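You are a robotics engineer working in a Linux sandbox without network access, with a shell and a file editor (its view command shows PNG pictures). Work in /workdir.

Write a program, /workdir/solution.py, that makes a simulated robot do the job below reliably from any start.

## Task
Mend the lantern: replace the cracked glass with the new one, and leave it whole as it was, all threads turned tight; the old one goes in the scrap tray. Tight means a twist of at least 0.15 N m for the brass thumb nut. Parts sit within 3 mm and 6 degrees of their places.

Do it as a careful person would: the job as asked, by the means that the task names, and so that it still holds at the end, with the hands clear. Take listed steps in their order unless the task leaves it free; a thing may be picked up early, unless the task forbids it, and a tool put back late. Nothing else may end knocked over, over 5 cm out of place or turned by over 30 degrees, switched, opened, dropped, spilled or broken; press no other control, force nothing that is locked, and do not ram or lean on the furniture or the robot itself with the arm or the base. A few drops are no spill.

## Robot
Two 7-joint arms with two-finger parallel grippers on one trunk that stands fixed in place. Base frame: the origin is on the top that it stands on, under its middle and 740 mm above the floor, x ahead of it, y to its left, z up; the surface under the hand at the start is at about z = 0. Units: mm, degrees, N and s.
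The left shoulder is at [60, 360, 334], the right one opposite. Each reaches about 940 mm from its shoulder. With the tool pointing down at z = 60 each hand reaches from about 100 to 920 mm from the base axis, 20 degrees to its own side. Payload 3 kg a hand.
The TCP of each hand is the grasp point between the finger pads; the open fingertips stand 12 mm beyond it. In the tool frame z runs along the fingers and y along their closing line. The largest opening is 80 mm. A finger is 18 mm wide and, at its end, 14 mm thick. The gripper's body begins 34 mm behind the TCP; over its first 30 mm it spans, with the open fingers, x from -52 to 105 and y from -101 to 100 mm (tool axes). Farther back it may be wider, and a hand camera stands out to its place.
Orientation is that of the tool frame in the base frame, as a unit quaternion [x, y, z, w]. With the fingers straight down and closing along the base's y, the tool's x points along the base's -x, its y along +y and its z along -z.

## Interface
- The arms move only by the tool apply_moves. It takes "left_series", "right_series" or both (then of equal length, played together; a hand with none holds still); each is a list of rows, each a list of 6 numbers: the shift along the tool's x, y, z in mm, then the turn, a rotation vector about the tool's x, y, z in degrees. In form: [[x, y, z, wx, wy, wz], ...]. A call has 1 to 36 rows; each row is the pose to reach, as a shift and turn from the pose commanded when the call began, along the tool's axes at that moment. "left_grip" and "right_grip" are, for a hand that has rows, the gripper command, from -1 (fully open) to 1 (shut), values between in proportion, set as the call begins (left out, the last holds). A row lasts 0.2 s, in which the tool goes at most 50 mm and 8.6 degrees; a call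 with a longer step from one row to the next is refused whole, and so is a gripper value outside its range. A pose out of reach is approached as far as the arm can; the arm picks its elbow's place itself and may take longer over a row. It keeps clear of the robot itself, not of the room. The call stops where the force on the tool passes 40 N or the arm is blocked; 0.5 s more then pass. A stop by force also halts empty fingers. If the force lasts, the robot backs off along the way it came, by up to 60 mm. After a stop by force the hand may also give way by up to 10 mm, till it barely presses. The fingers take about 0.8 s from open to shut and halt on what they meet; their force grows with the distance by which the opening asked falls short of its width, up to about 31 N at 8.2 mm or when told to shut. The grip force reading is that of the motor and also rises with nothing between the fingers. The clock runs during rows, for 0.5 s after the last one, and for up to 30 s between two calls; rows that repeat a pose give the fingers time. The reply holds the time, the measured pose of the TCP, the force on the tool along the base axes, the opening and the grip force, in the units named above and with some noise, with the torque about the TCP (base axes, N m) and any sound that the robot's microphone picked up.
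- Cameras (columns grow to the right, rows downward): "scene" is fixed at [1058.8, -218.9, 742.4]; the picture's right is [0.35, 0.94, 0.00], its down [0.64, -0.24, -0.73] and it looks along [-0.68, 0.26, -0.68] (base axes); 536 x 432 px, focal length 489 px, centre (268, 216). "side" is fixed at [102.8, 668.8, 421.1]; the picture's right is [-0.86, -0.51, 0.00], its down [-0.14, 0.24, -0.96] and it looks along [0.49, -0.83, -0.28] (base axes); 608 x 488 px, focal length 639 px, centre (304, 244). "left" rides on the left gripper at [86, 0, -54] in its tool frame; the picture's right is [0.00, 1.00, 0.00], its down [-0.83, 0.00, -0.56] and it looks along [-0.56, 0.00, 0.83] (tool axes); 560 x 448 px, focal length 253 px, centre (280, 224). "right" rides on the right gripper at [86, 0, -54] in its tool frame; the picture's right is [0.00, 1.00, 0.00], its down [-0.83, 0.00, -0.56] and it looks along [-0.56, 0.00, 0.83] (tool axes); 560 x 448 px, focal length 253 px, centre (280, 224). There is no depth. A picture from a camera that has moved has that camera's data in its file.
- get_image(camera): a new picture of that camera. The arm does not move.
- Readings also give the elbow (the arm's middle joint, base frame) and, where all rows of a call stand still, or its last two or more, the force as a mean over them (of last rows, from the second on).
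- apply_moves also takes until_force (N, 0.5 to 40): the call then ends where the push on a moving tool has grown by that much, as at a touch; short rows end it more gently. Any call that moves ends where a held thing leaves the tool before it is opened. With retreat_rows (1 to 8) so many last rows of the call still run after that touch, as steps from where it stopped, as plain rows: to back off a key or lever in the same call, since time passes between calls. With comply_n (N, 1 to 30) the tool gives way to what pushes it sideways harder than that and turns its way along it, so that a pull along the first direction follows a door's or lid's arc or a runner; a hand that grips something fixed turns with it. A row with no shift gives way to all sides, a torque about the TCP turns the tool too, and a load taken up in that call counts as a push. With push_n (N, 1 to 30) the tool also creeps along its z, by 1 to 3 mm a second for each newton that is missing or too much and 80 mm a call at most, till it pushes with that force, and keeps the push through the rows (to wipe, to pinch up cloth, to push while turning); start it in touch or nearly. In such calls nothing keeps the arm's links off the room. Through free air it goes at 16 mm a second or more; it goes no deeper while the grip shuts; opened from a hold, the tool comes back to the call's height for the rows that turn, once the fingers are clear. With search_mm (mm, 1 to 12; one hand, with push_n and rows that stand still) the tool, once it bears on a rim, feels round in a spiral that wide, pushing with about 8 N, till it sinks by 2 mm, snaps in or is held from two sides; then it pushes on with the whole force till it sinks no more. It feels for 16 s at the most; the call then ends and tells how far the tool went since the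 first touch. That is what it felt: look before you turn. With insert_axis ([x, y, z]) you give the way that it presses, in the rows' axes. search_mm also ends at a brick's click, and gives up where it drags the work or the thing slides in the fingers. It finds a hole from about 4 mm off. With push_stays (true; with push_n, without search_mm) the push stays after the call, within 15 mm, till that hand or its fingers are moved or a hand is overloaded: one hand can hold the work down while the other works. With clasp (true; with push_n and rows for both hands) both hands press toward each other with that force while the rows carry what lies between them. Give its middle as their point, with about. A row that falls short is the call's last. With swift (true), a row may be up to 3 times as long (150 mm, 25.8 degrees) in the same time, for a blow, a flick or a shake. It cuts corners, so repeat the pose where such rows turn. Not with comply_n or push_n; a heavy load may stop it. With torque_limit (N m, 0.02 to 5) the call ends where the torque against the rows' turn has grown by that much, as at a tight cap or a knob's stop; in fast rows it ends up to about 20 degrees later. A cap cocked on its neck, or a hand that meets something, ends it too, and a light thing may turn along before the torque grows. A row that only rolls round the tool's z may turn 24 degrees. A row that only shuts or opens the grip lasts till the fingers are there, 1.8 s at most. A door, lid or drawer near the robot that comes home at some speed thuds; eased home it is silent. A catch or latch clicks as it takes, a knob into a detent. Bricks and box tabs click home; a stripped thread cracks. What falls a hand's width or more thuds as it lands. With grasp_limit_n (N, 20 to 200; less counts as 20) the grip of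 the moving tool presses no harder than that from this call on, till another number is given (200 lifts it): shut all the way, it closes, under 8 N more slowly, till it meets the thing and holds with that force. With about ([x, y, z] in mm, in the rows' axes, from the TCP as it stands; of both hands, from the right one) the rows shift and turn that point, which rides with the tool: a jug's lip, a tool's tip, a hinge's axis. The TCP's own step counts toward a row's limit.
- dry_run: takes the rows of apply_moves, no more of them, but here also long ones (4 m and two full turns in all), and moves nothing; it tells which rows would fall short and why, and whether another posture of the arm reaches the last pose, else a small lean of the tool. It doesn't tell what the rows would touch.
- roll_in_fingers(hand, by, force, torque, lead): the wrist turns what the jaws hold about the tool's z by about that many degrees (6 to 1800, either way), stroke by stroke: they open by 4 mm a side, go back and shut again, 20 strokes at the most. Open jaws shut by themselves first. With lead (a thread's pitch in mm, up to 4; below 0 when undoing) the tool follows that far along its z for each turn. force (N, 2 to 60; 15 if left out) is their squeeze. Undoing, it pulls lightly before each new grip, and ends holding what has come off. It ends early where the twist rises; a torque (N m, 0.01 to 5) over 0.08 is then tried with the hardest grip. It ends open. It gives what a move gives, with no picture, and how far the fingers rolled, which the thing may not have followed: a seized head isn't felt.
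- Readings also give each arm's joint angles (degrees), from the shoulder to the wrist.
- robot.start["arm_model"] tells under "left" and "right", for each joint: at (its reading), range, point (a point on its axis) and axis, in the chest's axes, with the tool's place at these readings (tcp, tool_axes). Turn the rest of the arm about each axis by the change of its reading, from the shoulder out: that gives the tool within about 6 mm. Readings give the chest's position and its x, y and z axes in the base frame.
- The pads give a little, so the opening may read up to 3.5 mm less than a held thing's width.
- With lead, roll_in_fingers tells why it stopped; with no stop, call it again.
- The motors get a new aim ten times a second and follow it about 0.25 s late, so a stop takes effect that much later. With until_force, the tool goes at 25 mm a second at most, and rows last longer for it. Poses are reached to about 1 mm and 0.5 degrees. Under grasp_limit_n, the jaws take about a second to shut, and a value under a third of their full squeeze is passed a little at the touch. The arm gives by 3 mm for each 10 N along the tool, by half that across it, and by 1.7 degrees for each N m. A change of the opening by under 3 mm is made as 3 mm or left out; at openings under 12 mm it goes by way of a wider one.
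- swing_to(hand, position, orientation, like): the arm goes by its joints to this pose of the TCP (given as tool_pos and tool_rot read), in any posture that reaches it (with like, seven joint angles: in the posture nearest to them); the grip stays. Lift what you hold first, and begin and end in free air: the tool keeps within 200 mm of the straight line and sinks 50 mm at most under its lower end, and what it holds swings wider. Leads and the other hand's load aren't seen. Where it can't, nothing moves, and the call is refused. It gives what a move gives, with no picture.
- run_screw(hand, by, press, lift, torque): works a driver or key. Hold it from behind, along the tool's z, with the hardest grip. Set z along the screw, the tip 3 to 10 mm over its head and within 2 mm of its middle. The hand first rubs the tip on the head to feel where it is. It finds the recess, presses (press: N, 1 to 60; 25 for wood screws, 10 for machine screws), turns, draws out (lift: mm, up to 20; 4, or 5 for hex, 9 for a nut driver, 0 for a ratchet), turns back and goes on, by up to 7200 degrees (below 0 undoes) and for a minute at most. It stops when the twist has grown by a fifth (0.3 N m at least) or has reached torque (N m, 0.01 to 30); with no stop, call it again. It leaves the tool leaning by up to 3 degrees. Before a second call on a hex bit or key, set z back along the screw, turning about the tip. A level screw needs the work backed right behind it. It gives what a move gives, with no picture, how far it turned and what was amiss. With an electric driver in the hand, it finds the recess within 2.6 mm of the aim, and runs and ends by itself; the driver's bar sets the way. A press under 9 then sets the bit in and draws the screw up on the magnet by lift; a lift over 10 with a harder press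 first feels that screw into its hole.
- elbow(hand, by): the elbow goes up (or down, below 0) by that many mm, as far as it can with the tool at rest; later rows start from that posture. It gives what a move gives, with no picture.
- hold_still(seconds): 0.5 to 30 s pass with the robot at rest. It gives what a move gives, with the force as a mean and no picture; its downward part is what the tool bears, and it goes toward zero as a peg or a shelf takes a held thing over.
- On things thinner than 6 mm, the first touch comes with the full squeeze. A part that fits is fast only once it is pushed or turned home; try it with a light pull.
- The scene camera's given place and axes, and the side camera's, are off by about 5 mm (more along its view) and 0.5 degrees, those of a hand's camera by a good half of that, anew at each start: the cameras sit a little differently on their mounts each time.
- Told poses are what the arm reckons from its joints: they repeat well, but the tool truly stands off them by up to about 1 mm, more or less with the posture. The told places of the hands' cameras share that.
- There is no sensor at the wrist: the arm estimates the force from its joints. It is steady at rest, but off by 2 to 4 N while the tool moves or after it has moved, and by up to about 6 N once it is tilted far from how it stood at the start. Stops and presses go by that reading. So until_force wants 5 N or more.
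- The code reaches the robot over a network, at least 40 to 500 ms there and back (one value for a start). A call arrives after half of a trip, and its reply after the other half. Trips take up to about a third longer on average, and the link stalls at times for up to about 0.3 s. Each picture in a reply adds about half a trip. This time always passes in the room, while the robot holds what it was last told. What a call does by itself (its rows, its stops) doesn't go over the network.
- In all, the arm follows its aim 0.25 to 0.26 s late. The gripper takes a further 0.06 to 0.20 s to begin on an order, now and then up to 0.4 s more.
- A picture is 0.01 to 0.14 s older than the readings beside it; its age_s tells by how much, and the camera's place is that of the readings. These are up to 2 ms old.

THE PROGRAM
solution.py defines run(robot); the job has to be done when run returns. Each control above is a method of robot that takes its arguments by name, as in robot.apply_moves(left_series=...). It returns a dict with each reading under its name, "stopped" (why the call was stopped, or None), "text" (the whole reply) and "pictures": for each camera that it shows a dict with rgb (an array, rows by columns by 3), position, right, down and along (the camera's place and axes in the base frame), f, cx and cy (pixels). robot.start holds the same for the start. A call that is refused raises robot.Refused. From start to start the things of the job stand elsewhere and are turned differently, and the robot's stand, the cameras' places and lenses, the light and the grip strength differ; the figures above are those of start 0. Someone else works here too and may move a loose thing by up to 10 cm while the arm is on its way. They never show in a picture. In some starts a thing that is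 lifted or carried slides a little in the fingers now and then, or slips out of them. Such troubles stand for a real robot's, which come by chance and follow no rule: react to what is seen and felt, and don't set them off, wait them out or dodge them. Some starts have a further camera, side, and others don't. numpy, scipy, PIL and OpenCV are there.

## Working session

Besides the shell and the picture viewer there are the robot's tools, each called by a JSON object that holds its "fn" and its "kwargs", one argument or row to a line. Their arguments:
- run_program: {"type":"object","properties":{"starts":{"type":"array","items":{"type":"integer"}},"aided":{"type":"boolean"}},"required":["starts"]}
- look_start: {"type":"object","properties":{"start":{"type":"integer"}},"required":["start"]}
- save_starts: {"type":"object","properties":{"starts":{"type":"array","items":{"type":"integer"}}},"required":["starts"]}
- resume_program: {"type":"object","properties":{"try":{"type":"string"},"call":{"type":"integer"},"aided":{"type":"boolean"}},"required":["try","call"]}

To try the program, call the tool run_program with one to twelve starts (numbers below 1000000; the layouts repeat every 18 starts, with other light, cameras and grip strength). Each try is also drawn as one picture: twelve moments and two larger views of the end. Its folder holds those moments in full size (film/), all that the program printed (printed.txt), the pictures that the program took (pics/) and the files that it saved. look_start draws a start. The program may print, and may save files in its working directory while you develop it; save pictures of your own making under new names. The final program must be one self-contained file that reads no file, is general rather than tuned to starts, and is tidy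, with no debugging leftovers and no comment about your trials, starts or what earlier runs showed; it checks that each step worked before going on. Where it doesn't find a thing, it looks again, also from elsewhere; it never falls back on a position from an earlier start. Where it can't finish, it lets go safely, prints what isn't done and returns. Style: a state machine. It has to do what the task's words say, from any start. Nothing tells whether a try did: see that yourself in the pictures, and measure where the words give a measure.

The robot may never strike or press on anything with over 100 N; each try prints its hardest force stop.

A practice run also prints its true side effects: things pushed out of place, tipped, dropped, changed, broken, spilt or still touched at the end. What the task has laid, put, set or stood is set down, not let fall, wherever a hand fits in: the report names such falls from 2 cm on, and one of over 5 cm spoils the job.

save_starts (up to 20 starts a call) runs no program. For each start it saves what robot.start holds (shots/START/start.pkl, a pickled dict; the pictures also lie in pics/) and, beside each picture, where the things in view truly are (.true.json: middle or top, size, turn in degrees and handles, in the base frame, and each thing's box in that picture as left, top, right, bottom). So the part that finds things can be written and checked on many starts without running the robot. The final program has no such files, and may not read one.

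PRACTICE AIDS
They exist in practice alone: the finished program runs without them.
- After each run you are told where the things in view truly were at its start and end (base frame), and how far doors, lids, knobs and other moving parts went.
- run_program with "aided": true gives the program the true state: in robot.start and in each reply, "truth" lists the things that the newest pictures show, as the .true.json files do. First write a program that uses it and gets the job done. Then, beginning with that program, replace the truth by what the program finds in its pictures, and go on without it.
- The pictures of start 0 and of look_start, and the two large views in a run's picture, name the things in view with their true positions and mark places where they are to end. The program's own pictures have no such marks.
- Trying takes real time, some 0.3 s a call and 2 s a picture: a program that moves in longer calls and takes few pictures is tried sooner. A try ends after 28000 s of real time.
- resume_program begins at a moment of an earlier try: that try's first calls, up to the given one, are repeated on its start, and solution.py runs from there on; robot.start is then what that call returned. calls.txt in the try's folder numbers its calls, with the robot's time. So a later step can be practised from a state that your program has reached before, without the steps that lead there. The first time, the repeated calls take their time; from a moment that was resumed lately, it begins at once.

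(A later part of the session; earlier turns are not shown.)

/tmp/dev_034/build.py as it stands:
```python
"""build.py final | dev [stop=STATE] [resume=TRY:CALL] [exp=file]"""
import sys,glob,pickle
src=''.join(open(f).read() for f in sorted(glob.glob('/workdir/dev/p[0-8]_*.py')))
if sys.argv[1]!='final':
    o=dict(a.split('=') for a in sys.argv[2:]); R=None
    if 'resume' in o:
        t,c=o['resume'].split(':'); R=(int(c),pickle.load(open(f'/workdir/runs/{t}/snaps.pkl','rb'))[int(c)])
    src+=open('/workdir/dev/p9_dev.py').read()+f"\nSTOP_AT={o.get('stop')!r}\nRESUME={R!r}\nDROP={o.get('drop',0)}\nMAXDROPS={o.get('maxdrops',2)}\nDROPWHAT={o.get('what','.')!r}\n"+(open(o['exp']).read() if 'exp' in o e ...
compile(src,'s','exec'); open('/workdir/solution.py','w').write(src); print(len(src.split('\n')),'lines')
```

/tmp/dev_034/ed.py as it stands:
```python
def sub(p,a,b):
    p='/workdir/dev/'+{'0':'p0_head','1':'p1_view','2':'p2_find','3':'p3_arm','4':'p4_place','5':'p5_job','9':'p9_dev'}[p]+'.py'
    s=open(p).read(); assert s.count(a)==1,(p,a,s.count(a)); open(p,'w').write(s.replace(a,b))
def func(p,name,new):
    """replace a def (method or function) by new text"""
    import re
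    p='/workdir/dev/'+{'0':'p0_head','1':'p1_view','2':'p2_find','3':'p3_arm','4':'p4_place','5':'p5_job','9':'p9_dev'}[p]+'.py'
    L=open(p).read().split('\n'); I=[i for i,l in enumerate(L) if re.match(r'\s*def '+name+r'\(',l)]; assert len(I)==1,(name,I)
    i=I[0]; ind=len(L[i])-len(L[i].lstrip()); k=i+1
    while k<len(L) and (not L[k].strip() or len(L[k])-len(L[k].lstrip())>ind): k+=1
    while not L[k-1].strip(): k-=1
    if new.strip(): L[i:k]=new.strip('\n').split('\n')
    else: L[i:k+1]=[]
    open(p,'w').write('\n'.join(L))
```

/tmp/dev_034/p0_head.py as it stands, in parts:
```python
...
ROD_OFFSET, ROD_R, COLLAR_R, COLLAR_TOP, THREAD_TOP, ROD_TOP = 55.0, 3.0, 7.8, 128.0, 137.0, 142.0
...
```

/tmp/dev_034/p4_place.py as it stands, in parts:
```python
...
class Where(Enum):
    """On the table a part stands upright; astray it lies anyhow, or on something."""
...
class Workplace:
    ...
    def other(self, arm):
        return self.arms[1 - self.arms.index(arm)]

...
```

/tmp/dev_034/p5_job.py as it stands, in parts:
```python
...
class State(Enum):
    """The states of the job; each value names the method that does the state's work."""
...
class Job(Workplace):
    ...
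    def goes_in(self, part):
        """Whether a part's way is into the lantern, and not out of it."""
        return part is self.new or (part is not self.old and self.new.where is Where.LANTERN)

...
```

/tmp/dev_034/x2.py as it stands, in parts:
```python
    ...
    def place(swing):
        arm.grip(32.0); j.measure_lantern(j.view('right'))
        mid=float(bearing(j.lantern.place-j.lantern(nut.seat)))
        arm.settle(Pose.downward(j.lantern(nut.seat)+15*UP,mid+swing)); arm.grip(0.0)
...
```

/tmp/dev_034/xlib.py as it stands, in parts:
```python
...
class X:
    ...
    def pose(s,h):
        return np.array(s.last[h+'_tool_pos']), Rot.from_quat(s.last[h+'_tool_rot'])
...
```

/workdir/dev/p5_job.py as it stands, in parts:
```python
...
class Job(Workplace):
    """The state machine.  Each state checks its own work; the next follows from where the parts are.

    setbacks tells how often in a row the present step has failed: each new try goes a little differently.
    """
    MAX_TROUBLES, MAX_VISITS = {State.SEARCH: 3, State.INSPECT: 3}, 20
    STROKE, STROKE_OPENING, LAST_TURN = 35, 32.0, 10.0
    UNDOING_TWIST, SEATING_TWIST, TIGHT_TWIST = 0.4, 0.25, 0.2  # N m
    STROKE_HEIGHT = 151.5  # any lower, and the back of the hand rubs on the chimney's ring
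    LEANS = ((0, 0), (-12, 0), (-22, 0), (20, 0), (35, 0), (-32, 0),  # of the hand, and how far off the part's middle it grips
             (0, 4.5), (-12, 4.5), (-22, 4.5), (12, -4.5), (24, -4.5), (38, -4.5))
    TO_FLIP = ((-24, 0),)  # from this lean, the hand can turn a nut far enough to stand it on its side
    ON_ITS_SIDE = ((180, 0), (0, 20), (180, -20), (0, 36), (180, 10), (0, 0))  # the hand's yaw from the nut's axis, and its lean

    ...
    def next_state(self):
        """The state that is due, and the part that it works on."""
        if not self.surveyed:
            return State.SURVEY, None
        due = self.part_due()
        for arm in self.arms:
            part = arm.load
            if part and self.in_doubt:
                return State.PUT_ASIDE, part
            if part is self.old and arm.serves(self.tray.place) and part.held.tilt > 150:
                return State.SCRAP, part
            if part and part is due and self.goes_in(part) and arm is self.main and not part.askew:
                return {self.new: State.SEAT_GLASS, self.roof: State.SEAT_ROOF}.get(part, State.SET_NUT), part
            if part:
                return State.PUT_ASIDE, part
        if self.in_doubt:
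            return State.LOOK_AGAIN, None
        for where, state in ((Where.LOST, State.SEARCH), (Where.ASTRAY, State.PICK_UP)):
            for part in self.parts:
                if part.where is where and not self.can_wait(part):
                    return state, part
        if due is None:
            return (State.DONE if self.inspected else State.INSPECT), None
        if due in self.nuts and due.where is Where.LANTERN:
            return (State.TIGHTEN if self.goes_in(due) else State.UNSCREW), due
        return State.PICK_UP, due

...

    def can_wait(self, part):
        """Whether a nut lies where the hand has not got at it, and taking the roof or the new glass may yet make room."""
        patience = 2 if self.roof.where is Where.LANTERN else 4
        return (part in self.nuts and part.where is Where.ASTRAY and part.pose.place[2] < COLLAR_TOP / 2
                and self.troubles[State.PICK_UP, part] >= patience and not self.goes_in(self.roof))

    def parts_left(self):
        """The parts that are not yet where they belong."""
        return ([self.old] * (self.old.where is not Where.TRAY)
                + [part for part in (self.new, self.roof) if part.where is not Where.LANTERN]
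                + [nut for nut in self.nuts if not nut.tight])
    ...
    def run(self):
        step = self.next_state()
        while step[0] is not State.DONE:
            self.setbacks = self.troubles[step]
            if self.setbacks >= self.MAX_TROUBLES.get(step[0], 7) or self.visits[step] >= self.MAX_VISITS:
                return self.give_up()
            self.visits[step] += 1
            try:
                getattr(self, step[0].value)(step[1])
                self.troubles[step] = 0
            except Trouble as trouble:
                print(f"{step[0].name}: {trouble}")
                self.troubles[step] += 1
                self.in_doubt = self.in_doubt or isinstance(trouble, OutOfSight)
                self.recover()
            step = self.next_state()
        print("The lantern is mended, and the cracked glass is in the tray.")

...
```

```bash
cd /workdir; python3 - <<'E'
import sys; sys.path.insert(0,'dev')
from ed import *
func('5','can_wait','''
    def can_wait(self, part):
        """Whether a nut has not been found or got at, and taking away the roof or a glass may yet uncover it."""
        if part not in self.nuts or self.goes_in(self.roof):
            return False
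        taken_out = sum(other.where is not Where.LANTERN for other in (self.roof, self.old))
        if part.where is Where.LOST:
            return self.troubles[State.SEARCH, part] > taken_out
        return part.pose.place[2] < COLLAR_TOP / 2 and self.troubles[State.PICK_UP, part] // 2 > taken_out
''')
sub('5',"MAX_TROUBLES, MAX_VISITS = {State.SEARCH: 3, State.INSPECT: 3}, 20","MAX_TROUBLES, MAX_VISITS = {State.SEARCH: 4, State.INSPECT: 3}, 20")
sub('5',"self.MAX_TROUBLES.get(step[0], 7)","self.MAX_TROUBLES.get(step[0], 8)")
E
python3 dev/build.py final; python3 dev/lint.py; python3 dev/build.py dev drop=0.3 maxdrops=2; cat dev/p4_place.py
```

```text
2134 lines
unknown attrs ['support']
unused attrs []
long lines []
2266 lines


# ---------------------------------------------------------------------------------- the parts

class Where(Enum):
    """On the table a part stands upright; astray it lies anyhow, or on something."""
    LANTERN, HAND, TABLE, TRAY, ASTRAY, LOST = range(6)


class Part:
    """A loose part.  tiers are its radii up to given heights over its body; grip is the TCP's height over its underside.

    held is its pose in the tool's frame, and span its width between the pads.  It is askew when it needs
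    a new grip before it can be fitted.
    """

    def __init__(self, name, shape, body, tiers, seat, grip, width, opening):
        self.name, self.shape, self.body, self.seat = name, shape, body, np.array(seat, float)
        tiers = [(body.radius, z) for z in np.linspace(0, body.height, 2 + int(body.height / 35))] + tiers
        self.discs = np.array([(0, 0, z, radius) for radius, z in tiers])
        self.radius, self.height = body.radius, tiers[-1][1]
        self.grip, self.width, self.span, self.opening = grip, width, width, opening
        self.where, self.pose, self.held, self.askew, self.tight = Where.LANTERN, None, None, False, False

    def fits(self, opening):
        return abs(opening - self.span) < 4.5

    def lose(self, place):
        self.where, self.pose, self.span = Where.LOST, Pose.upright(at_height(place, 0)), self.width

    def middle(self, pose):
        return pose(self.body.height / 2 * UP)

    def flipped(self, pose):
        """The pose with the body in the same place, but the other way up."""
        return pose.backed(-self.body.height).turned((180, 0, 0))

    def blocks(self, pose):
        lows, highs = lowered(pose, self.discs), lowered(pose, self.discs * (1, 1, 1, -1))
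        return [post(low, low[3], high[2], high[2] - lows[:, 2].min()) for low, high in zip(lows, highs)]

    def clouds(self, pose):
        return [pose(np.r_[ring(radius + 2, -1, 16), ring(radius + 2, top + 1, 16)]) for _, _, top, radius in self.discs]


def make_nut(end):
    return Part("nut", NUT, NUT_BODY, [], (end * ROD_OFFSET, 0, NUT_SEAT), 15.0, 23.5, 44.0)


def make_roof():
    tiers = [(35.0, 7.0), (28.0, 11.5), (21.0, 16.0), (CHIMNEY_R, CHIMNEY_TOP), (10.0, ROOF_H)]
    return Part("roof", ROOF, ROOF_BODY, tiers, (0, 0, COLLAR_TOP), 38.0, 27.7, 60.0)


def make_glass(name, body):
    return Part(name, GLASS, body, [], (0, 0, FOOT_H), 97.0, 55.0, 80.0)


# ---------------------------------------------------------------------------------- the workplace

class Workplace:
    """The robot and what it knows of the table: where things are, how to see them and how to get there."""

    def __init__(self, robot):
        self.robot, self.readings = robot, dict(robot.start)
        self.arms = [Arm(robot, self.readings, side) for side in ("right", "left")]
        self.fixed = {name: Camera() for name in ("scene", "side") if name in robot.start["pictures"]}
        self.main = self.arms[0]
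        self.nuts, self.roof = [make_nut(1), make_nut(-1)], make_roof()
        self.old, self.new = make_glass("cracked glass", OLD_BODY), make_glass("new glass", NEW_BODY)
        self.new.where = Where.LOST
        self.parts = self.nuts + [self.roof, self.old, self.new]
        self.lantern = self.tray = self.leaflet = self.table = None

    def other(self, arm):
        return self.arms[1 - self.arms.index(arm)]

    def seat_of(self, part):
        return Pose.upright(self.lantern(part.seat), self.lantern.yaw)

    def pose_of(self, part):
        return self.seat_of(part) if part.where is Where.LANTERN else part.pose

    def blocks(self, without=()):
        """All that a hand must keep clear of.  without names parts, "lantern" or "tray"."""
        blocks = [post((0, 0), 60.0, 135.0)] + [post(arm.shoulder, 85.0, 100.0) for arm in self.arms]
        if self.leaflet:
            blocks += leaflet_blocks(self.leaflet)
        if self.tray and "tray" not in without:
            corners = self.tray(np.array([(-1, -1, 0), (1, -1, 0), (1, 1, 0), (-1, 1, 0)]) * (*TRAY_SIZE, 0) / 2)
            blocks += [wall(corners[i - 1], corners[i], 5.0, TRAY_H) for i in range(4)]
        if self.lantern and "lantern" not in without:
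            blocks += [post(self.lantern.place, radius, top)
                       for radius, top in ((FOOT_R, FOOT_H), (SEAT_R, SEAT_TOP), (CANDLE_R, CANDLE_TOP))]
            blocks += [post(self.lantern(nut.seat), *size)
                       for nut in self.nuts for size in ((COLLAR_R, COLLAR_TOP, 15.0), (ROD_R, ROD_TOP))]
        for part in self.parts:
            inside = part.where is Where.LANTERN and ("lantern" in without or not self.lantern)
            if part not in without and not inside and part.where not in (Where.HAND, Where.LOST):
                blocks += part.blocks(self.pose_of(part))
        return blocks

    def free_spots(self, part, arms, blocks):
        """Places on bare table where a part can stand, in range of the given arms: the best first, well apart.

        Good places are near the lantern, roomy, far from the table's edge, off the ways that the glasses go,
        and not beyond the tray.
        """
        places = grid(self.lantern.place, 540.0, 12.0)
        places = places[self.table.bare(places[:, None] + ring(part.radius + 8, 0, 12)).all(-1) & (places[:, 0] > 60)]
        for arm in self.arms:
            distance = length(places - at_height(arm.shoulder, 0))
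            places = places[(distance > 320) & (distance < 715) if arm in arms else distance > 270]
        discs, to_edge = level_discs(places, part.radius), self.table.edge_distance(places) - part.radius
        ends = [self.tray] + [self.new.pose] * (self.new.where is Where.TABLE)
        ways = [wall(self.lantern.place, at_height(end.place, 0), GLASS_R, 1.0) for end in ends]
        to_tray = length(np.linspace(self.lantern.place, places, 20) - self.tray.place).min(0)
        cost = (length(places - self.lantern.place) - 1.5 * to_edge.clip(0, 100) - 1.5 * to_edge.clip(0, 60)
                + 60 * (lift_needed(discs, ways, 14.0) > 0) + 150 * (to_tray < 110)
                + sum(45 * (lift_needed(discs, blocks, room) > 0) for room in (30, 50)))
        fine = (to_edge > 25) & (lift_needed(discs, blocks, 14.0) < 0)
        places, spots = places[fine][np.argsort(cost[fine])], []
        while len(places):
            spots.append(places[0])
            places = places[length(places - places[0]) > 40]
        return spots

    # ------------------------------------------------------------------ getting there

    def arms_for(self, *places):
        """Both arms: first the one that serves the places better, the earlier ones counting more."""
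        return sorted([self.main, self.other(self.main)], key=lambda arm: [not arm.serves(place) for place in places])

    def try_go(self, arm, choices, opening=None):
        """Moves to the first pose of the first choice (a list of poses) that the arm can do all of."""
        def cost(path):
            places = np.array([pose.place for pose in path])
            near_edge = (100 - self.table.edge_distance(places)).clip(0) / 25 if arm.load else 0
            return (1 + places[:, 2] / 150 + near_edge).sum()

        blocks = self.blocks()
        arm.raise_elbow()
        for poses in choices:
            path = arm.plan(poses, blocks, arm.opening if opening is None else opening, cost)
            if path:
                arm.play(path, opening)
                arm.raise_elbow()
                return poses
        return None

    def go(self, arm, choices, opening=None):
        """As try_go, but with the other arm making room."""
        for _ in self.making_room(arm, choices[0][0].place) if choices else ():
            poses = self.try_go(arm, choices, opening)
            if poses:
                return poses
        raise Trouble(f"the {arm.side} arm finds no way")

    def making_room(self, arm, place):
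        """Yields each time that the other arm has left a place to this one, in one way after another."""
        other = self.other(arm)
        if other.parked:
            yield
        for parking in other.parkings(place):
            if self.park(other, parking):
                yield

    def park(self, arm, parking):
        """Parks an arm, once the other has backed away from its shoulder.  Tells whether it moved."""
        if arm.parked and length(arm.parked.place - parking.place) < 30:
            return False
        other = self.other(arm)
        for room in (340, 520):
            if arm.polar(other.aim.place)[0] < room:
                toward, z = other.polar(other.aim.place)[1], other.aim.place[2]
                places = [other.out_at(420.0, toward + swing * other.outward, z) for swing in range(0, 91, 15)]
                poses = [Pose(place, turn(swing * UP) @ other.aim.axes)
                         for place in places if arm.polar(place)[0] > room and place[0] > 120 for swing in (0, -50, 50)]
                lifted = [pose.raised(max(self.lift_for(other, pose), 0.0)) for pose in poses]
                self.try_go(other, [[pose] for pose in sorted(lifted, key=lambda pose: pose.place[2] // 100)])
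            try:
                self.rise_clear(arm)
                arm.park(parking)
                return True
            except Trouble as trouble:
                print(f"PARK: {trouble}")
        return False

    def rise_clear(self, arm):
        """Takes a hand up to where it can swing freely: straight, or else outward and turning."""
        top = at_height(arm.aim.place, max(arm.aim.place[2], 380.0))
        way = line(arm.aim, Pose(top, arm.aim.axes), 36.0)
        if arm.reaches(way) == len(way):
            arm.play(way + way[-1:])
        elif not self.try_go(arm, [[Pose.downward(arm.kept_out(top), yaw)] for yaw in self.yaws_at(arm, top)[::3]]):
            raise Trouble(f"the {arm.side} arm cannot rise")

    def lift_for(self, arm, pose):
        """How far a hand would have to rise from a pose to be well clear of everything."""
        return lift_needed(arm.discs(pose, arm.WIDE), self.blocks(), arm.MARGIN)

    def yaws_at(self, arm, place):
        """All yaws of the hand at a place, the easiest first."""
        yaws = arm.polar(place)[1] + np.arange(-180.0, 180.0, 12.0)
        return sorted(yaws, key=lambda yaw: abs(wrap(yaw - arm.aim.yaw)) + abs(arm.roll(Pose.downward(place, yaw)) + 20))

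    def clear_choices(self, arm, poses, opening, distance, blocks, slim=False):
        """For those poses at which the hand is clear: a pose to come from, and the pose.  The roomiest come first.

        A load comes from above, an empty hand along its fingers; either from that distance at least.
        With slim, the last stretch has no room to spare for the forearm's sway.
        """
        choices, everything = {22.0: [], 12.0: [], 5.0: [], 2.0: []}, self.blocks()
        for pose in filter(arm.spans, poses):
            if lift_needed(arm.discs(pose, opening, slim=slim), blocks, min(choices), under=True) >= 0:
                continue
            way = [(pose.raised if arm.load else pose.backed)(by) for by in np.arange(0, distance + 200, 25.0)]
            discs = np.array([arm.discs(stop, opening, slim=slim) for stop in way])
            for start in range(int(np.ceil(distance / 25.0)), len(way)):
                if lift_needed(arm.discs(way[start], opening), everything, 10.0) < 0:
                    margins = [margin for margin in choices if (lift_needed(discs[:start], blocks, margin, under=True) < 0).all()]
                    if margins and arm.spans(way[start]):
                        choices[max(margins)].append([way[start], pose])
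                    break
        return sum(choices.values(), [])

    # ------------------------------------------------------------------ looking

    def view(self, name):
        picture = self.robot.get_image(camera=name)["pictures"][name]
        limbs = [MAST] + [limb for arm in self.arms for limb in arm.limbs(arm.side != name)]
        for arm in self.arms:
            if arm.side == name:
                load = arm.load.clouds(arm.pose * arm.load.held) if arm.load else ()
                return View(picture, arm.camera, limbs, arm.pose, arm.opening, load)
        return View(picture, self.fixed[name], limbs)

    def look_round(self, arm, centre, stands, swings, screens=()):
        """Views of a place from up to three sides.  stands are heights and distances to stand back, the best first.

        screens are solids of the lantern that must not hide the place.
        """
        def usable(pose):
            hiding = screens and hidden(self.lantern.inverse()([centre]), self.lantern.inverse()(pose(arm.EYE)), screens)[0]
            return self.lift_for(arm, pose) < 0 and not hiding
        views = []
        for _ in self.making_room(arm, centre):
            for swing in swings:
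                yaws = arm.polar(centre)[1] + swing + np.array([0, -25, 25])
                poses = [Pose.downward(arm.kept_out(at_height(centre, z) - back * heading(yaw)), yaw)
                         for z, back in stands for yaw in yaws]
                if len(views) < 3 and self.try_go(arm, [[pose] for pose in filter(usable, poses)], arm.WIDE):
                    views.append(self.view(arm.side))
            if len(views) > 1:
                break
        if arm.camera.wood is None:
            learn_wood(views, centre)
        return views

    def overview(self, arm, centre):
        return self.look_round(arm, centre, ((450, 120), (420, 220), (400, 0)), (0, -80, 80))

    def close_views(self, arm, centre, z, screens=()):
        swings = (70, 0, -70) + (130, -130) * bool(screens)
        return self.look_round(arm, centre, ((z, 0), (z + 50, 0), (z + 50, 90), (z + 130, 130)), swings, screens)

    def calibrate(self, arm, shape, pose, freedom, z, more_views=()):
        """Learns how a hand's camera sits on its mount, from views round a thing; gives the thing's pose, or None."""
        self.park(self.other(arm), self.other(arm).parkings(pose.place)[0])
        views = self.close_views(arm, pose.place, z)
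        result = fit(views + list(more_views), shape, pose, freedom, 12.0, arm.camera) if len(views) > 1 else None
        return result.pose if result and result.good else None

    def lantern_shape(self):
        heights = [nut.seat[2] if nut.where is Where.LANTERN else None for nut in self.nuts]
        return lantern_shape(self.roof.where is Where.LANTERN, heights, Where.LANTERN in (self.old.where, self.new.where))

    def refit_lantern(self, views, reach):
        """Brings the lantern's pose up to date, and tells whether the views show it."""
        result = fit(views, self.lantern_shape(), self.lantern, STANDING_TURNED)
        if not result.good:
            place = (find_lantern if self.roof.where is Where.LANTERN else find_foot)(views, self.lantern.place, reach)[0].place
            turns = [Pose.upright(place, self.lantern.yaw + swing) for swing in range(-48, 49, 6)]
            result = best_fit(views, self.lantern_shape(), turns, STANDING_TURNED, 12.0)
        if result.good:
            self.lantern = result.pose
        return result.good

    def measure_lantern(self, view):
        """Brings the lantern's pose up to date, and gives how far it was off."""
        before = self.lantern
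        if not self.refit_lantern([view], 130.0):
            raise OutOfSight("the lantern is not where it was")
        return max(length(self.lantern(nut.seat) - before(nut.seat)) for nut in self.nuts)

    def turn_about(self, nut, view):
        """How far the lantern has turned about a nut's rod; brings its pose up to date."""
        rod, shape = at_height(self.lantern(nut.seat), 0), self.lantern_shape()
        foot = shape._replace(edges=shape.edges[:1], enough=0.5)

        def swung(angle):
            return Pose.upright(rod, angle) * self.lantern.shifted(-rod)
        result = fit([view], foot, self.lantern, STANDING)
        if not result.good:
            result = best_fit([view], foot, [swung(angle) for angle in range(-80, 81, 8)], STANDING)
        if not result.good or abs(length(result.pose.place - rod) - ROD_OFFSET) > 4.0:
            raise Trouble("the lantern has moved")
        angle = float(wrap(bearing(result.pose.place - rod) - bearing(self.lantern.place - rod)))
        self.lantern = swung(angle)
        return angle

    def find_tray(self, views, centre, reach):
        """Looks for the tray, and tells whether the views show it."""
        blocks = self.blocks(["tray", self.old])

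        def allowed(places):
            return (self.table.edge_distance(places) > 0) & (lift_needed(level_discs(places, 55.0), blocks, 0.0) < 0)
        pose, score = find_tray(views, centre, reach, allowed)
        if score > 0.3:
            self.tray = pose
        return score > 0.3

    def apart_from_twin(self, part, middles):
        """Whether places are off that of the other part that looks like this one."""
        twins = [other.middle(self.pose_of(other)) for other in self.parts
                 if other is not part and other.shape is part.shape and other.where not in (Where.HAND, Where.LOST)]
        return np.all([length((middles - twin)[..., :2]) > 1.7 * part.radius for twin in twins], axis=0)

    def guesses(self, part, views, centre, reach, standing=False, ruled_out=()):
        """Where a part may be, going by some views: up to three poses with their scores, the best first."""
        blocks = self.blocks([part])

        def allowed(middles):
            free = lift_needed(level_discs(middles, 0.0), blocks, 0.0) < part.radius / 4
            fresh = np.all([length(middles - place) > 0.6 * part.radius + 10 for place in ruled_out], axis=0)
            return free & fresh & self.apart_from_twin(part, middles)
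        places = grid(centre, reach, part.body.step)
        places = places[self.table.edge_distance(places) > 0]
        if not views or not len(places):
            return []
        supports = lift_needed(level_discs(places, part.radius), blocks, 0.0).clip(0, ROD_TOP)
        return [found for found in find_body(views, part.body, places, supports, allowed, standing) if found[1] > 0.15][:3]

    def match(self, part, views, pose, freedom):
        """Fits a part's outline to views, from a rough pose.  A level roof's turn is told by its holes."""
        if part is not self.roof:
            return fit(views, part.shape, pose, freedom, 7.0)
        rim = fit(views, ROOF_RIM, pose, freedom, 16.0)
        if rim.pose.tilt > 12.0 or not rim.good:
            return rim
        turns = [rim.pose.turned(yaw * UP) for yaw in np.arange(0.0, 180.0, 7.5)]
        return best_fit(views, ROOF, turns, freedom[:5] + (20,), 6.0)

    def likeliest(self, part, results):
        """The pose of the best of some fits of a part, or None if none is good."""
        good = [result for result in results if result.good and self.apart_from_twin(part, part.middle(result.pose))]
        return max(good, key=lambda result: result.support).pose if good else None

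    def find_standing(self, part, views, centre, reach):
        """The pose in which views show a part standing at the centre's height, or None."""
        for guess, _ in self.guesses(part, views, centre, reach, standing=True):
            pose = self.likeliest(part, [self.match(part, views, guess.raised(centre[2]), STANDING)])
            if pose:
                return pose
        return None

    def measure(self, arm, part):
        """Brings a standing part's pose up to date from where the hand is, and gives how far it was off."""
        view, before = self.view(arm.side), self.pose_of(part)
        if part.where is Where.LANTERN:
            return self.measure_lantern(view)
        result = fit([view], part.shape, before, STANDING_TURNED if part is self.roof else STANDING, 6.0)
        pose = self.likeliest(part, [result]) or self.find_standing(part, [view], before.place, 130.0)
        if not pose:
            part.lose(before.place)
            raise Trouble(f"the {part.name} does not stand where it should")
        swing = wrap(2 * (pose.yaw - before.yaw)) / 2 if part is self.roof else 0.0
        part.pose = Pose.upright(pose.place, before.yaw + swing)
        return length(pose.place - before.place)

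    def lying_in_tray(self):
        """Poses of a glass that lies in the tray."""
        return [self.tray.turned(yaw * UP) * Pose((along - GLASS_H / 2, across, TRAY_FLOOR + GLASS_R), turn((0, 90, 0)))
                for yaw in (0, 90) for along in (-12, 0, 12) for across in range(-42, 43, 14)]

    def examine(self, arm, part, guess):
        """Takes a close look at where a part seems to be.  Gives its pose, or None."""
        middle = part.middle(guess)
        beside = part in self.nuts and middle[2] < COLLAR_TOP and SEAT_R < length((middle - self.lantern.place)[:2]) < 200
        views = self.close_views(arm, middle, middle[2] + part.radius + 120, self.lantern_shape().solids if beside else ())
        if len(views) < 2:
            return None
        found = self.guesses(part, views, middle, 50.0)
        poses = [guess] + [pose for pose, _ in found + self.guesses(part, views, middle, 50.0, standing=True)[:1]]
        if part in self.nuts:
            pose = self.match_nut(part, views, poses, [UP], UPRIGHT)
            if found and not pose:
                pose = self.match_nut(part, views, poses[1:2], unit(ring(1, 1, 8)), ANYHOW)
            if found and not pose and found[0][1] > 0.65:
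                pose = poses[1]
            return pose and self.nut_way_up(arm, part, views, pose)
        if part is not self.roof:
            poses += [Pose.tipped(middle, unit(guess.axes[:, 2] + 0.18 * lean)).backed(GLASS_H / 2) for lean in ring(1, 0, 6)]
            poses += self.lying_in_tray() if length((middle - self.tray.place)[:2]) < 90 else []
        pose = self.likeliest(part, [self.match(part, views, pose, ANYHOW) for pose in poses])
        return self.roof_way_up(views, pose) if pose and part is self.roof else pose

    def match_nut(self, nut, views, poses, axes, freedom):
        """The best fit of a nut with either face up, from the middles of some poses and from some axes; or None."""
        return self.likeliest(nut, [fit(views, face, Pose.tipped(nut.middle(pose), axis).backed(NUT_H / 2), freedom)
                                    for pose, axis, face in product(poses, axes, (NUT, NUT_UNDERSIDE))])

    def nut_way_up(self, arm, nut, views, pose):
        """A nut's pose, or that flipped: its underside is the face with the wider hole."""
        middle, flipped, against = nut.middle(pose), nut.flipped(pose), 0.0
        if pose.tilt > 60:
            swing = bearing(pose.axes[:, 2]) - arm.polar(middle)[1]
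            stands = [(middle[2] + rise, back) for rise, back in ((35, 0), (70, 20), (130, 70))]
            views = self.look_round(arm, middle, stands, (swing, swing + 180))
        for view, (way, sign) in product(views, ((pose, 1), (flipped, -1))):
            if unit(view.eye().place - middle) @ way.axes[:, 2] > 0.45:
                face = max((fit([view], shape, way, ANYHOW) for shape in (NUT, NUT_UNDERSIDE)), key=lambda result: result.support)
                against += sign * (face.support > 0.4) * (hole_radius(view, face.pose) - NUT_HOLE_R - 0.23)
        return flipped if against > 0 else pose

    def roof_way_up(self, views, pose):
        """The roof's pose, or that flipped: whichever has its chimney where views show one, or else resting on the table."""
        flipped = self.roof.flipped(pose)
        shown = [share(views, "is copper", way(np.outer((26, 32, 38, 44), UP)))[0] for way in (pose, flipped)]
        ring_height = flipped(ROOF_H * UP)[2]
        return flipped if ring_height > -10 and shown[1] - shown[0] > (-0.3 if ring_height < 22 else 0.3) else pose

    def note(self, part, pose):
        """Notes where a part has been found."""
        off_seat = pose.place - self.lantern(part.seat)
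        ends = self.tray.inverse()(pose([np.zeros(3), part.height * UP]))
        part.where, part.pose = Where.ASTRAY, pose
        if part is self.old and (abs(ends[:, :2]) < np.array(TRAY_SIZE) / 2).all() and ends[:, 2].min() < TRAY_H:
            part.where = Where.TRAY
        elif pose.tilt < 3.0 and length(off_seat[:2]) < 4.0 and abs(off_seat[2]) < 3.0:
            part.where = Where.LANTERN
        elif pose.tilt < 3.0 and pose.place[2] < 2.5:
            part.where, part.pose = Where.TABLE, Pose.upright(at_height(pose.place, 0), pose.yaw)

    def measure_load(self, arm, view):
        """Brings the pose of what a hand holds up to date; it may have slid down and swung between the pads.

        One view hardly tells a nut that has slid down from one that has slid sideways: down is taken as likelier.
        """
        part, view = arm.load, view.showing_load()
        freedom = (1, 6, 6, 6, 0.5, 6) if part is self.roof else (0.5 if part in self.nuts else 6, 0.5, 6, 0, 6, 0)
        slides = [Pose((0, 0, part.grip / 14 * down), turn((0, swing, 0))) for down in (0, 1, 2) for swing in range(-30, 31, 6)]
        result = fit([view], part.shape, view.tool * part.held, freedom, 5.0)
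        if result.support < part.shape.enough + 0.2:
            other = best_fit([view], part.shape, [view.tool * slide * part.held for slide in slides], freedom, 5.0)
            result = other if other.support > result.support + 0.1 else result
        if result.good and part.held.tilt > 110:
            part.held = view.tool.inverse() * result.pose
        off_grip = length(part.held(part.grip * UP))
        part.askew = part.askew or not result.good or part.held.tilt < 175.5 or off_grip > 5.0
```

{"fn": "run_program", "kwargs": {
  "starts": [253,408,409,410,411,412,413,403],
  "aided": true
}}

```text
start 253: the program ran to its end; ended at 1252 s after 946 calls; force stops 0; side effects: none; picture: runs/035_start253/film.png
truly, at the start (base frame, mm): glass middle [400.0, 156.0, 55.0], turned -89.0 degrees; lantern roof middle [460.0, -35.0, 161.0], turned 135.0 degrees; brass thumb nut middle [499.0, -74.0, 137.0], turned 135.0 degrees; brass thumb nut middle [421.0, 4.0, 137.0], turned 135.0 degrees; cracked glass middle [460.0, -35.0, 73.0], turned 135.0 degrees; lantern scrap top [539.0, -205.0, 4.0], turned 38.0 degrees; scrap tray middle [539.0, -205.0, 18.0], turned 38.0 degrees; lantern foot middle [460.0, -35.0, 71.0], turned 135.0 degrees
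truly, at the end (base frame, mm): glass middle [459.0, -32.0, 73.0], turned -14.0 degrees; lantern roof middle [459.0, -31.0, 161.0], turned 134.0 degrees; brass thumb nut middle [497.0, -72.0, 137.0], turned -23.0 degrees; brass thumb nut middle [421.0, 7.0, 137.0], turned 73.0 degrees; cracked glass middle [544.0, -205.0, 59.0], turned 116.0 degrees; lantern scrap top [539.0, -205.0, 4.0], turned 38.0 degrees; scrap tray middle [539.0, -205.0, 18.0], turned 38.0 degrees; lantern foot middle [459.0, -33.0, 71.0], turned 134.0 degrees
PUT_ASIDE: the roof left the fingers
SEAT_ROOF: the roof left the fingers
A nut is tight: it bore 0.27 N m.
SET_NUT: the nut left the fingers
A nut is tight: it bore 0.30 N m.
The lantern is mended, and the cracked glass is in the tray.

start 408: the program ran to its end; ended at 1553 s after 1115 calls; force stops 0; side effects: none; picture: runs/035_start408/film.png
truly, at the start (base frame, mm): glass middle [396.0, 155.0, 55.0], turned -115.0 degrees; lantern roof middle [389.0, -35.0, 161.0], turned 135.0 degrees; brass thumb nut middle [428.0, -74.0, 137.0], turned 135.0 degrees; brass thumb nut middle [350.0, 3.0, 137.0], turned 135.0 degrees; cracked glass middle [389.0, -35.0, 73.0], turned 135.0 degrees; lantern scrap top [603.0, -77.0, 4.0], turned 125.0 degrees; scrap tray middle [603.0, -77.0, 18.0], turned 125.0 degrees
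truly, at the end (base frame, mm): glass middle [383.0, -47.0, 73.0], turned -43.0 degrees; lantern roof middle [384.0, -47.0, 161.0], turned 131.0 degrees; brass thumb nut middle [419.0, -88.0, 137.0], turned -131.0 degrees; brass thumb nut middle [347.0, -5.0, 137.0], turned 93.0 degrees; cracked glass middle [612.0, -76.0, 59.0], turned 113.0 degrees; lantern scrap top [603.0, -77.0, 4.0], turned 125.0 degrees; leaflet middle [210.0, -202.0, 133.0], turned 147.0 degrees; lantern foot middle [383.0, -47.0, 71.0], turned 131.0 degrees
PUT_ASIDE: the nut left the fingers
PICK_UP: the lantern is not where it was
PUT_ASIDE: the roof left the fingers
SET_NUT: the nut left the fingers
A nut is tight: it bore 0.43 N m.
A nut is tight: it bore 0.40 N m.
The lantern is mended, and the cracked glass is in the tray.

start 409: the program ran to its end; ended at 1453 s after 911 calls; force stops 0; side effects: none; picture: runs/035_start409/film.png
truly, at the start (base frame, mm): glass middle [343.0, 17.0, 55.0], turned -150.0 degrees; lantern roof middle [460.0, -106.0, 161.0], turned 135.0 degrees; brass thumb nut middle [499.0, -145.0, 137.0], turned 135.0 degrees; brass thumb nut middle [421.0, -67.0, 137.0], turned 135.0 degrees; cracked glass middle [460.0, -106.0, 73.0], turned 135.0 degrees; lantern scrap top [611.0, -290.0, 4.0], turned 106.0 degrees; leaflet middle [323.0, -333.0, 133.0], turned 133.0 degrees; lantern foot middle [460.0, -106.0, 71.0], turned 135.0 degrees; scrap tray middle [611.0, -290.0, 18.0], turned 106.0 degrees
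truly, at the end (base frame, mm): glass middle [455.0, -112.0, 73.0], turned -70.0 degrees; lantern roof middle [457.0, -112.0, 161.0], turned 135.0 degrees; brass thumb nut middle [495.0, -151.0, 137.0], turned 178.0 degrees; brass thumb nut middle [418.0, -73.0, 137.0], turned 105.0 degrees; cracked glass middle [618.0, -295.0, 59.0], turned 117.0 degrees; lantern scrap top [612.0, -290.0, 4.0], turned 106.0 degrees; leaflet middle [323.0, -333.0, 133.0], turned 133.0 degrees; lantern foot middle [456.0, -112.0, 71.0], turned 134.0 degrees
PUT_ASIDE: the roof left the fingers
SCRAP: the cracked glass left the fingers
PUT_ASIDE: the cracked glass does not stand where it should
A nut is tight: it bore 0.35 N m.
A nut is tight: it bore 0.34 N m.
The lantern is mended, and the cracked glass is in the tray.

start 410: the program ran to its end; ended at 1769 s after 1088 calls; force stops 0; side effects: none; picture: runs/035_start410/film.png
truly, at the start (base frame, mm): glass middle [319.0, 72.0, 55.0], turned 102.0 degrees; lantern roof middle [389.0, -35.0, 161.0], turned 135.0 degrees; brass thumb nut middle [428.0, -74.0, 137.0], turned 135.0 degrees; brass thumb nut middle [350.0, 4.0, 137.0], turned 135.0 degrees; cracked glass middle [389.0, -35.0, 73.0], turned 135.0 degrees; lantern scrap top [635.0, -96.0, 4.0], turned 128.0 degrees; lantern foot middle [389.0, -35.0, 71.0], turned 135.0 degrees; scrap tray middle [635.0, -96.0, 18.0], turned 128.0 degrees; leaflet middle [240.0, -212.0, 133.0], turned 146.0 degrees
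truly, at the end (base frame, mm): glass middle [386.0, -34.0, 73.0], turned -167.0 degrees; lantern roof middle [387.0, -34.0, 161.0], turned 141.0 degrees; brass thumb nut middle [429.0, -69.0, 137.0], turned -176.0 degrees; brass thumb nut middle [344.0, 1.0, 137.0], turned -98.0 degrees; cracked glass middle [636.0, -105.0, 59.0], turned 161.0 degrees; lantern scrap top [635.0, -96.0, 4.0], turned 128.0 degrees; leaflet middle [240.0, -212.0, 133.0], turned 146.0 degrees; lantern foot middle [386.0, -34.0, 71.0], turned 140.0 degrees
PUT_ASIDE: the roof left the fingers
SCRAP: the cracked glass left the fingers
PICK_UP: the nut does not stand where it should
A nut is tight: it bore 0.40 N m.
A nut is tight: it bore 0.42 N m.
The lantern is mended, and the cracked glass is in the tray.

start 411: the program ran to its end; ended at 1610 s after 1028 calls; force stops 0; side effects: none; picture: runs/035_start411/film.png
truly, at the start (base frame, mm): glass middle [445.0, 69.0, 55.0], turned -163.0 degrees; lantern roof middle [460.0, -106.0, 161.0], turned 135.0 degrees; brass thumb nut middle [499.0, -145.0, 137.0], turned 135.0 degrees; brass thumb nut middle [421.0, -67.0, 137.0], turned 135.0 degrees; cracked glass middle [460.0, -106.0, 73.0], turned 135.0 degrees; lantern scrap top [628.0, -291.0, 4.0], turned 147.0 degrees; leaflet middle [369.0, -372.0, 133.0], turned 126.0 degrees; lantern foot middle [460.0, -106.0, 71.0], turned 135.0 degrees; scrap tray middle [628.0, -291.0, 18.0], turned 147.0 degrees
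truly, at the end (base frame, mm): glass middle [462.0, -105.0, 73.0], turned -80.0 degrees; lantern roof middle [462.0, -105.0, 161.0], turned 133.0 degrees; brass thumb nut middle [500.0, -145.0, 137.0], turned 110.0 degrees; brass thumb nut middle [424.0, -65.0, 137.0], turned -67.0 degrees; cracked glass middle [634.0, -294.0, 59.0], turned 70.0 degrees; lantern scrap top [628.0, -291.0, 4.0], turned 147.0 degrees; leaflet middle [369.0, -372.0, 133.0], turned 126.0 degrees; lantern foot middle [462.0, -105.0, 71.0], turned 133.0 degrees
PUT_ASIDE: the nut left the fingers
PUT_ASIDE: the nut left the fingers
PUT_ASIDE: the roof left the fingers
PUT_ASIDE: the roof left the fingers
A nut is tight: it bore 0.35 N m.
SET_NUT: the nut does not go into its place
SET_NUT: the nut does not go into its place
A nut is tight: it bore 0.20 N m.
The lantern is mended, and the cracked glass is in the tray.

start 412: the program ran to its end; ended at 1558 s after 954 calls; force stops 0; side effects: none; picture: runs/035_start412/film.png
truly, at the start (base frame, mm): glass middle [363.0, 68.0, 55.0], turned -171.0 degrees; lantern roof middle [460.0, -35.0, 161.0], turned 135.0 degrees; brass thumb nut middle [499.0, -74.0, 137.0], turned 135.0 degrees; brass thumb nut middle [421.0, 4.0, 137.0], turned 135.0 degrees; cracked glass middle [460.0, -35.0, 73.0], turned 135.0 degrees; lantern scrap top [611.0, -198.0, 4.0], turned 164.0 degrees; scrap tray middle [611.0, -198.0, 18.0], turned 164.0 degrees; lantern foot middle [460.0, -35.0, 71.0], turned 135.0 degrees; leaflet middle [229.0, -167.0, 133.0], turned 142.0 degrees
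truly, at the end (base frame, mm): glass middle [464.0, -28.0, 73.0], turned -106.0 degrees; lantern roof middle [465.0, -28.0, 161.0], turned 133.0 degrees; brass thumb nut middle [502.0, -68.0, 137.0], turned -77.0 degrees; brass thumb nut middle [427.0, 12.0, 137.0], turned 74.0 degrees; cracked glass middle [618.0, -201.0, 59.0], turned 79.0 degrees; lantern scrap top [611.0, -198.0, 4.0], turned 164.0 degrees; lantern foot middle [464.0, -28.0, 71.0], turned 133.0 degrees
PUT_ASIDE: the roof left the fingers
SET_NUT: the nut left the fingers
A nut is tight: it bore 0.33 N m.
A nut is tight: it bore 0.37 N m.
The lantern is mended, and the cracked glass is in the tray.

start 413: the program ran to its end; ended at 1421 s after 1047 calls; force stops 0; side effects: none; picture: runs/035_start413/film.png
truly, at the start (base frame, mm): glass middle [194.0, 44.0, 55.0], turned 175.0 degrees; lantern roof middle [318.0, -35.0, 161.0], turned 135.0 degrees; brass thumb nut middle [357.0, -74.0, 137.0], turned 135.0 degrees; brass thumb nut middle [279.0, 3.0, 137.0], turned 135.0 degrees; cracked glass middle [318.0, -35.0, 73.0], turned 135.0 degrees; lantern scrap top [451.0, -173.0, 4.0], turned 154.0 degrees; lantern foot middle [318.0, -35.0, 71.0], turned 135.0 degrees; scrap tray middle [451.0, -173.0, 18.0], turned 154.0 degrees; leaflet middle [234.0, -270.0, 133.0], turned 136.0 degrees
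truly, at the end (base frame, mm): glass middle [310.0, -45.0, 73.0], turned -137.0 degrees; lantern roof middle [310.0, -44.0, 161.0], turned 134.0 degrees; brass thumb nut middle [348.0, -84.0, 137.0], turned 70.0 degrees; brass thumb nut middle [272.0, -5.0, 137.0], turned 58.0 degrees; cracked glass middle [443.0, -172.0, 59.0], turned 28.0 degrees; lantern scrap top [451.0, -173.0, 4.0], turned 154.0 degrees; leaflet middle [234.0, -270.0, 133.0], turned 136.0 degrees; scrap tray middle [451.0, -173.0, 18.0], turned 154.0 degrees
A nut is tight: it bore 0.22 N m.
PICK_UP: the nut left the fingers
SET_NUT: the nut left the fingers
A nut is tight: it bore 0.20 N m.
The lantern is mended, and the cracked glass is in the tray.

start 403: the program ran to its end; ended at 1614 s after 1525 calls; force stops 0; side effects: none; picture: runs/035_start403/film.png
truly, at the start (base frame, mm): glass middle [23.0, 198.0, 55.0], turned -44.0 degrees; lantern roof middle [247.0, 318.0, 161.0], turned -135.0 degrees; brass thumb nut middle [286.0, 357.0, 137.0], turned -135.0 degrees; brass thumb nut middle [209.0, 279.0, 137.0], turned -135.0 degrees; cracked glass middle [247.0, 318.0, 73.0], turned -135.0 degrees; lantern scrap top [337.0, 510.0, 4.0], turned -150.0 degrees; leaflet middle [470.0, 137.0, 133.0], turned -149.0 degrees; scrap tray middle [337.0, 510.0, 18.0], turned -150.0 degrees; lantern foot middle [247.0, 318.0, 71.0], turned -135.0 degrees
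truly, at the end (base frame, mm): glass middle [250.0, 314.0, 73.0], turned -130.0 degrees; lantern roof middle [250.0, 315.0, 161.0], turned -137.0 degrees; brass thumb nut middle [289.0, 352.0, 137.0], turned 4.0 degrees; brass thumb nut middle [209.0, 277.0, 137.0], turned -129.0 degrees; cracked glass middle [351.0, 516.0, 59.0], turned -108.0 degrees; lantern scrap top [337.0, 510.0, 4.0], turned -150.0 degrees; leaflet middle [470.0, 137.0, 133.0], turned -149.0 degrees; scrap tray middle [337.0, 510.0, 18.0], turned -150.0 degrees; lantern foot middle [249.0, 314.0, 71.0], turned -137.0 degrees
SEAT_GLASS: the new glass does not go into its place
SET_NUT: the nut left the fingers
SET_NUT: the nut left the fingers
A nut is tight: it bore 0.45 N m.
A nut is tight: it bore 0.31 N m.
The lantern is mended, and the cracked glass is in the tray.
```

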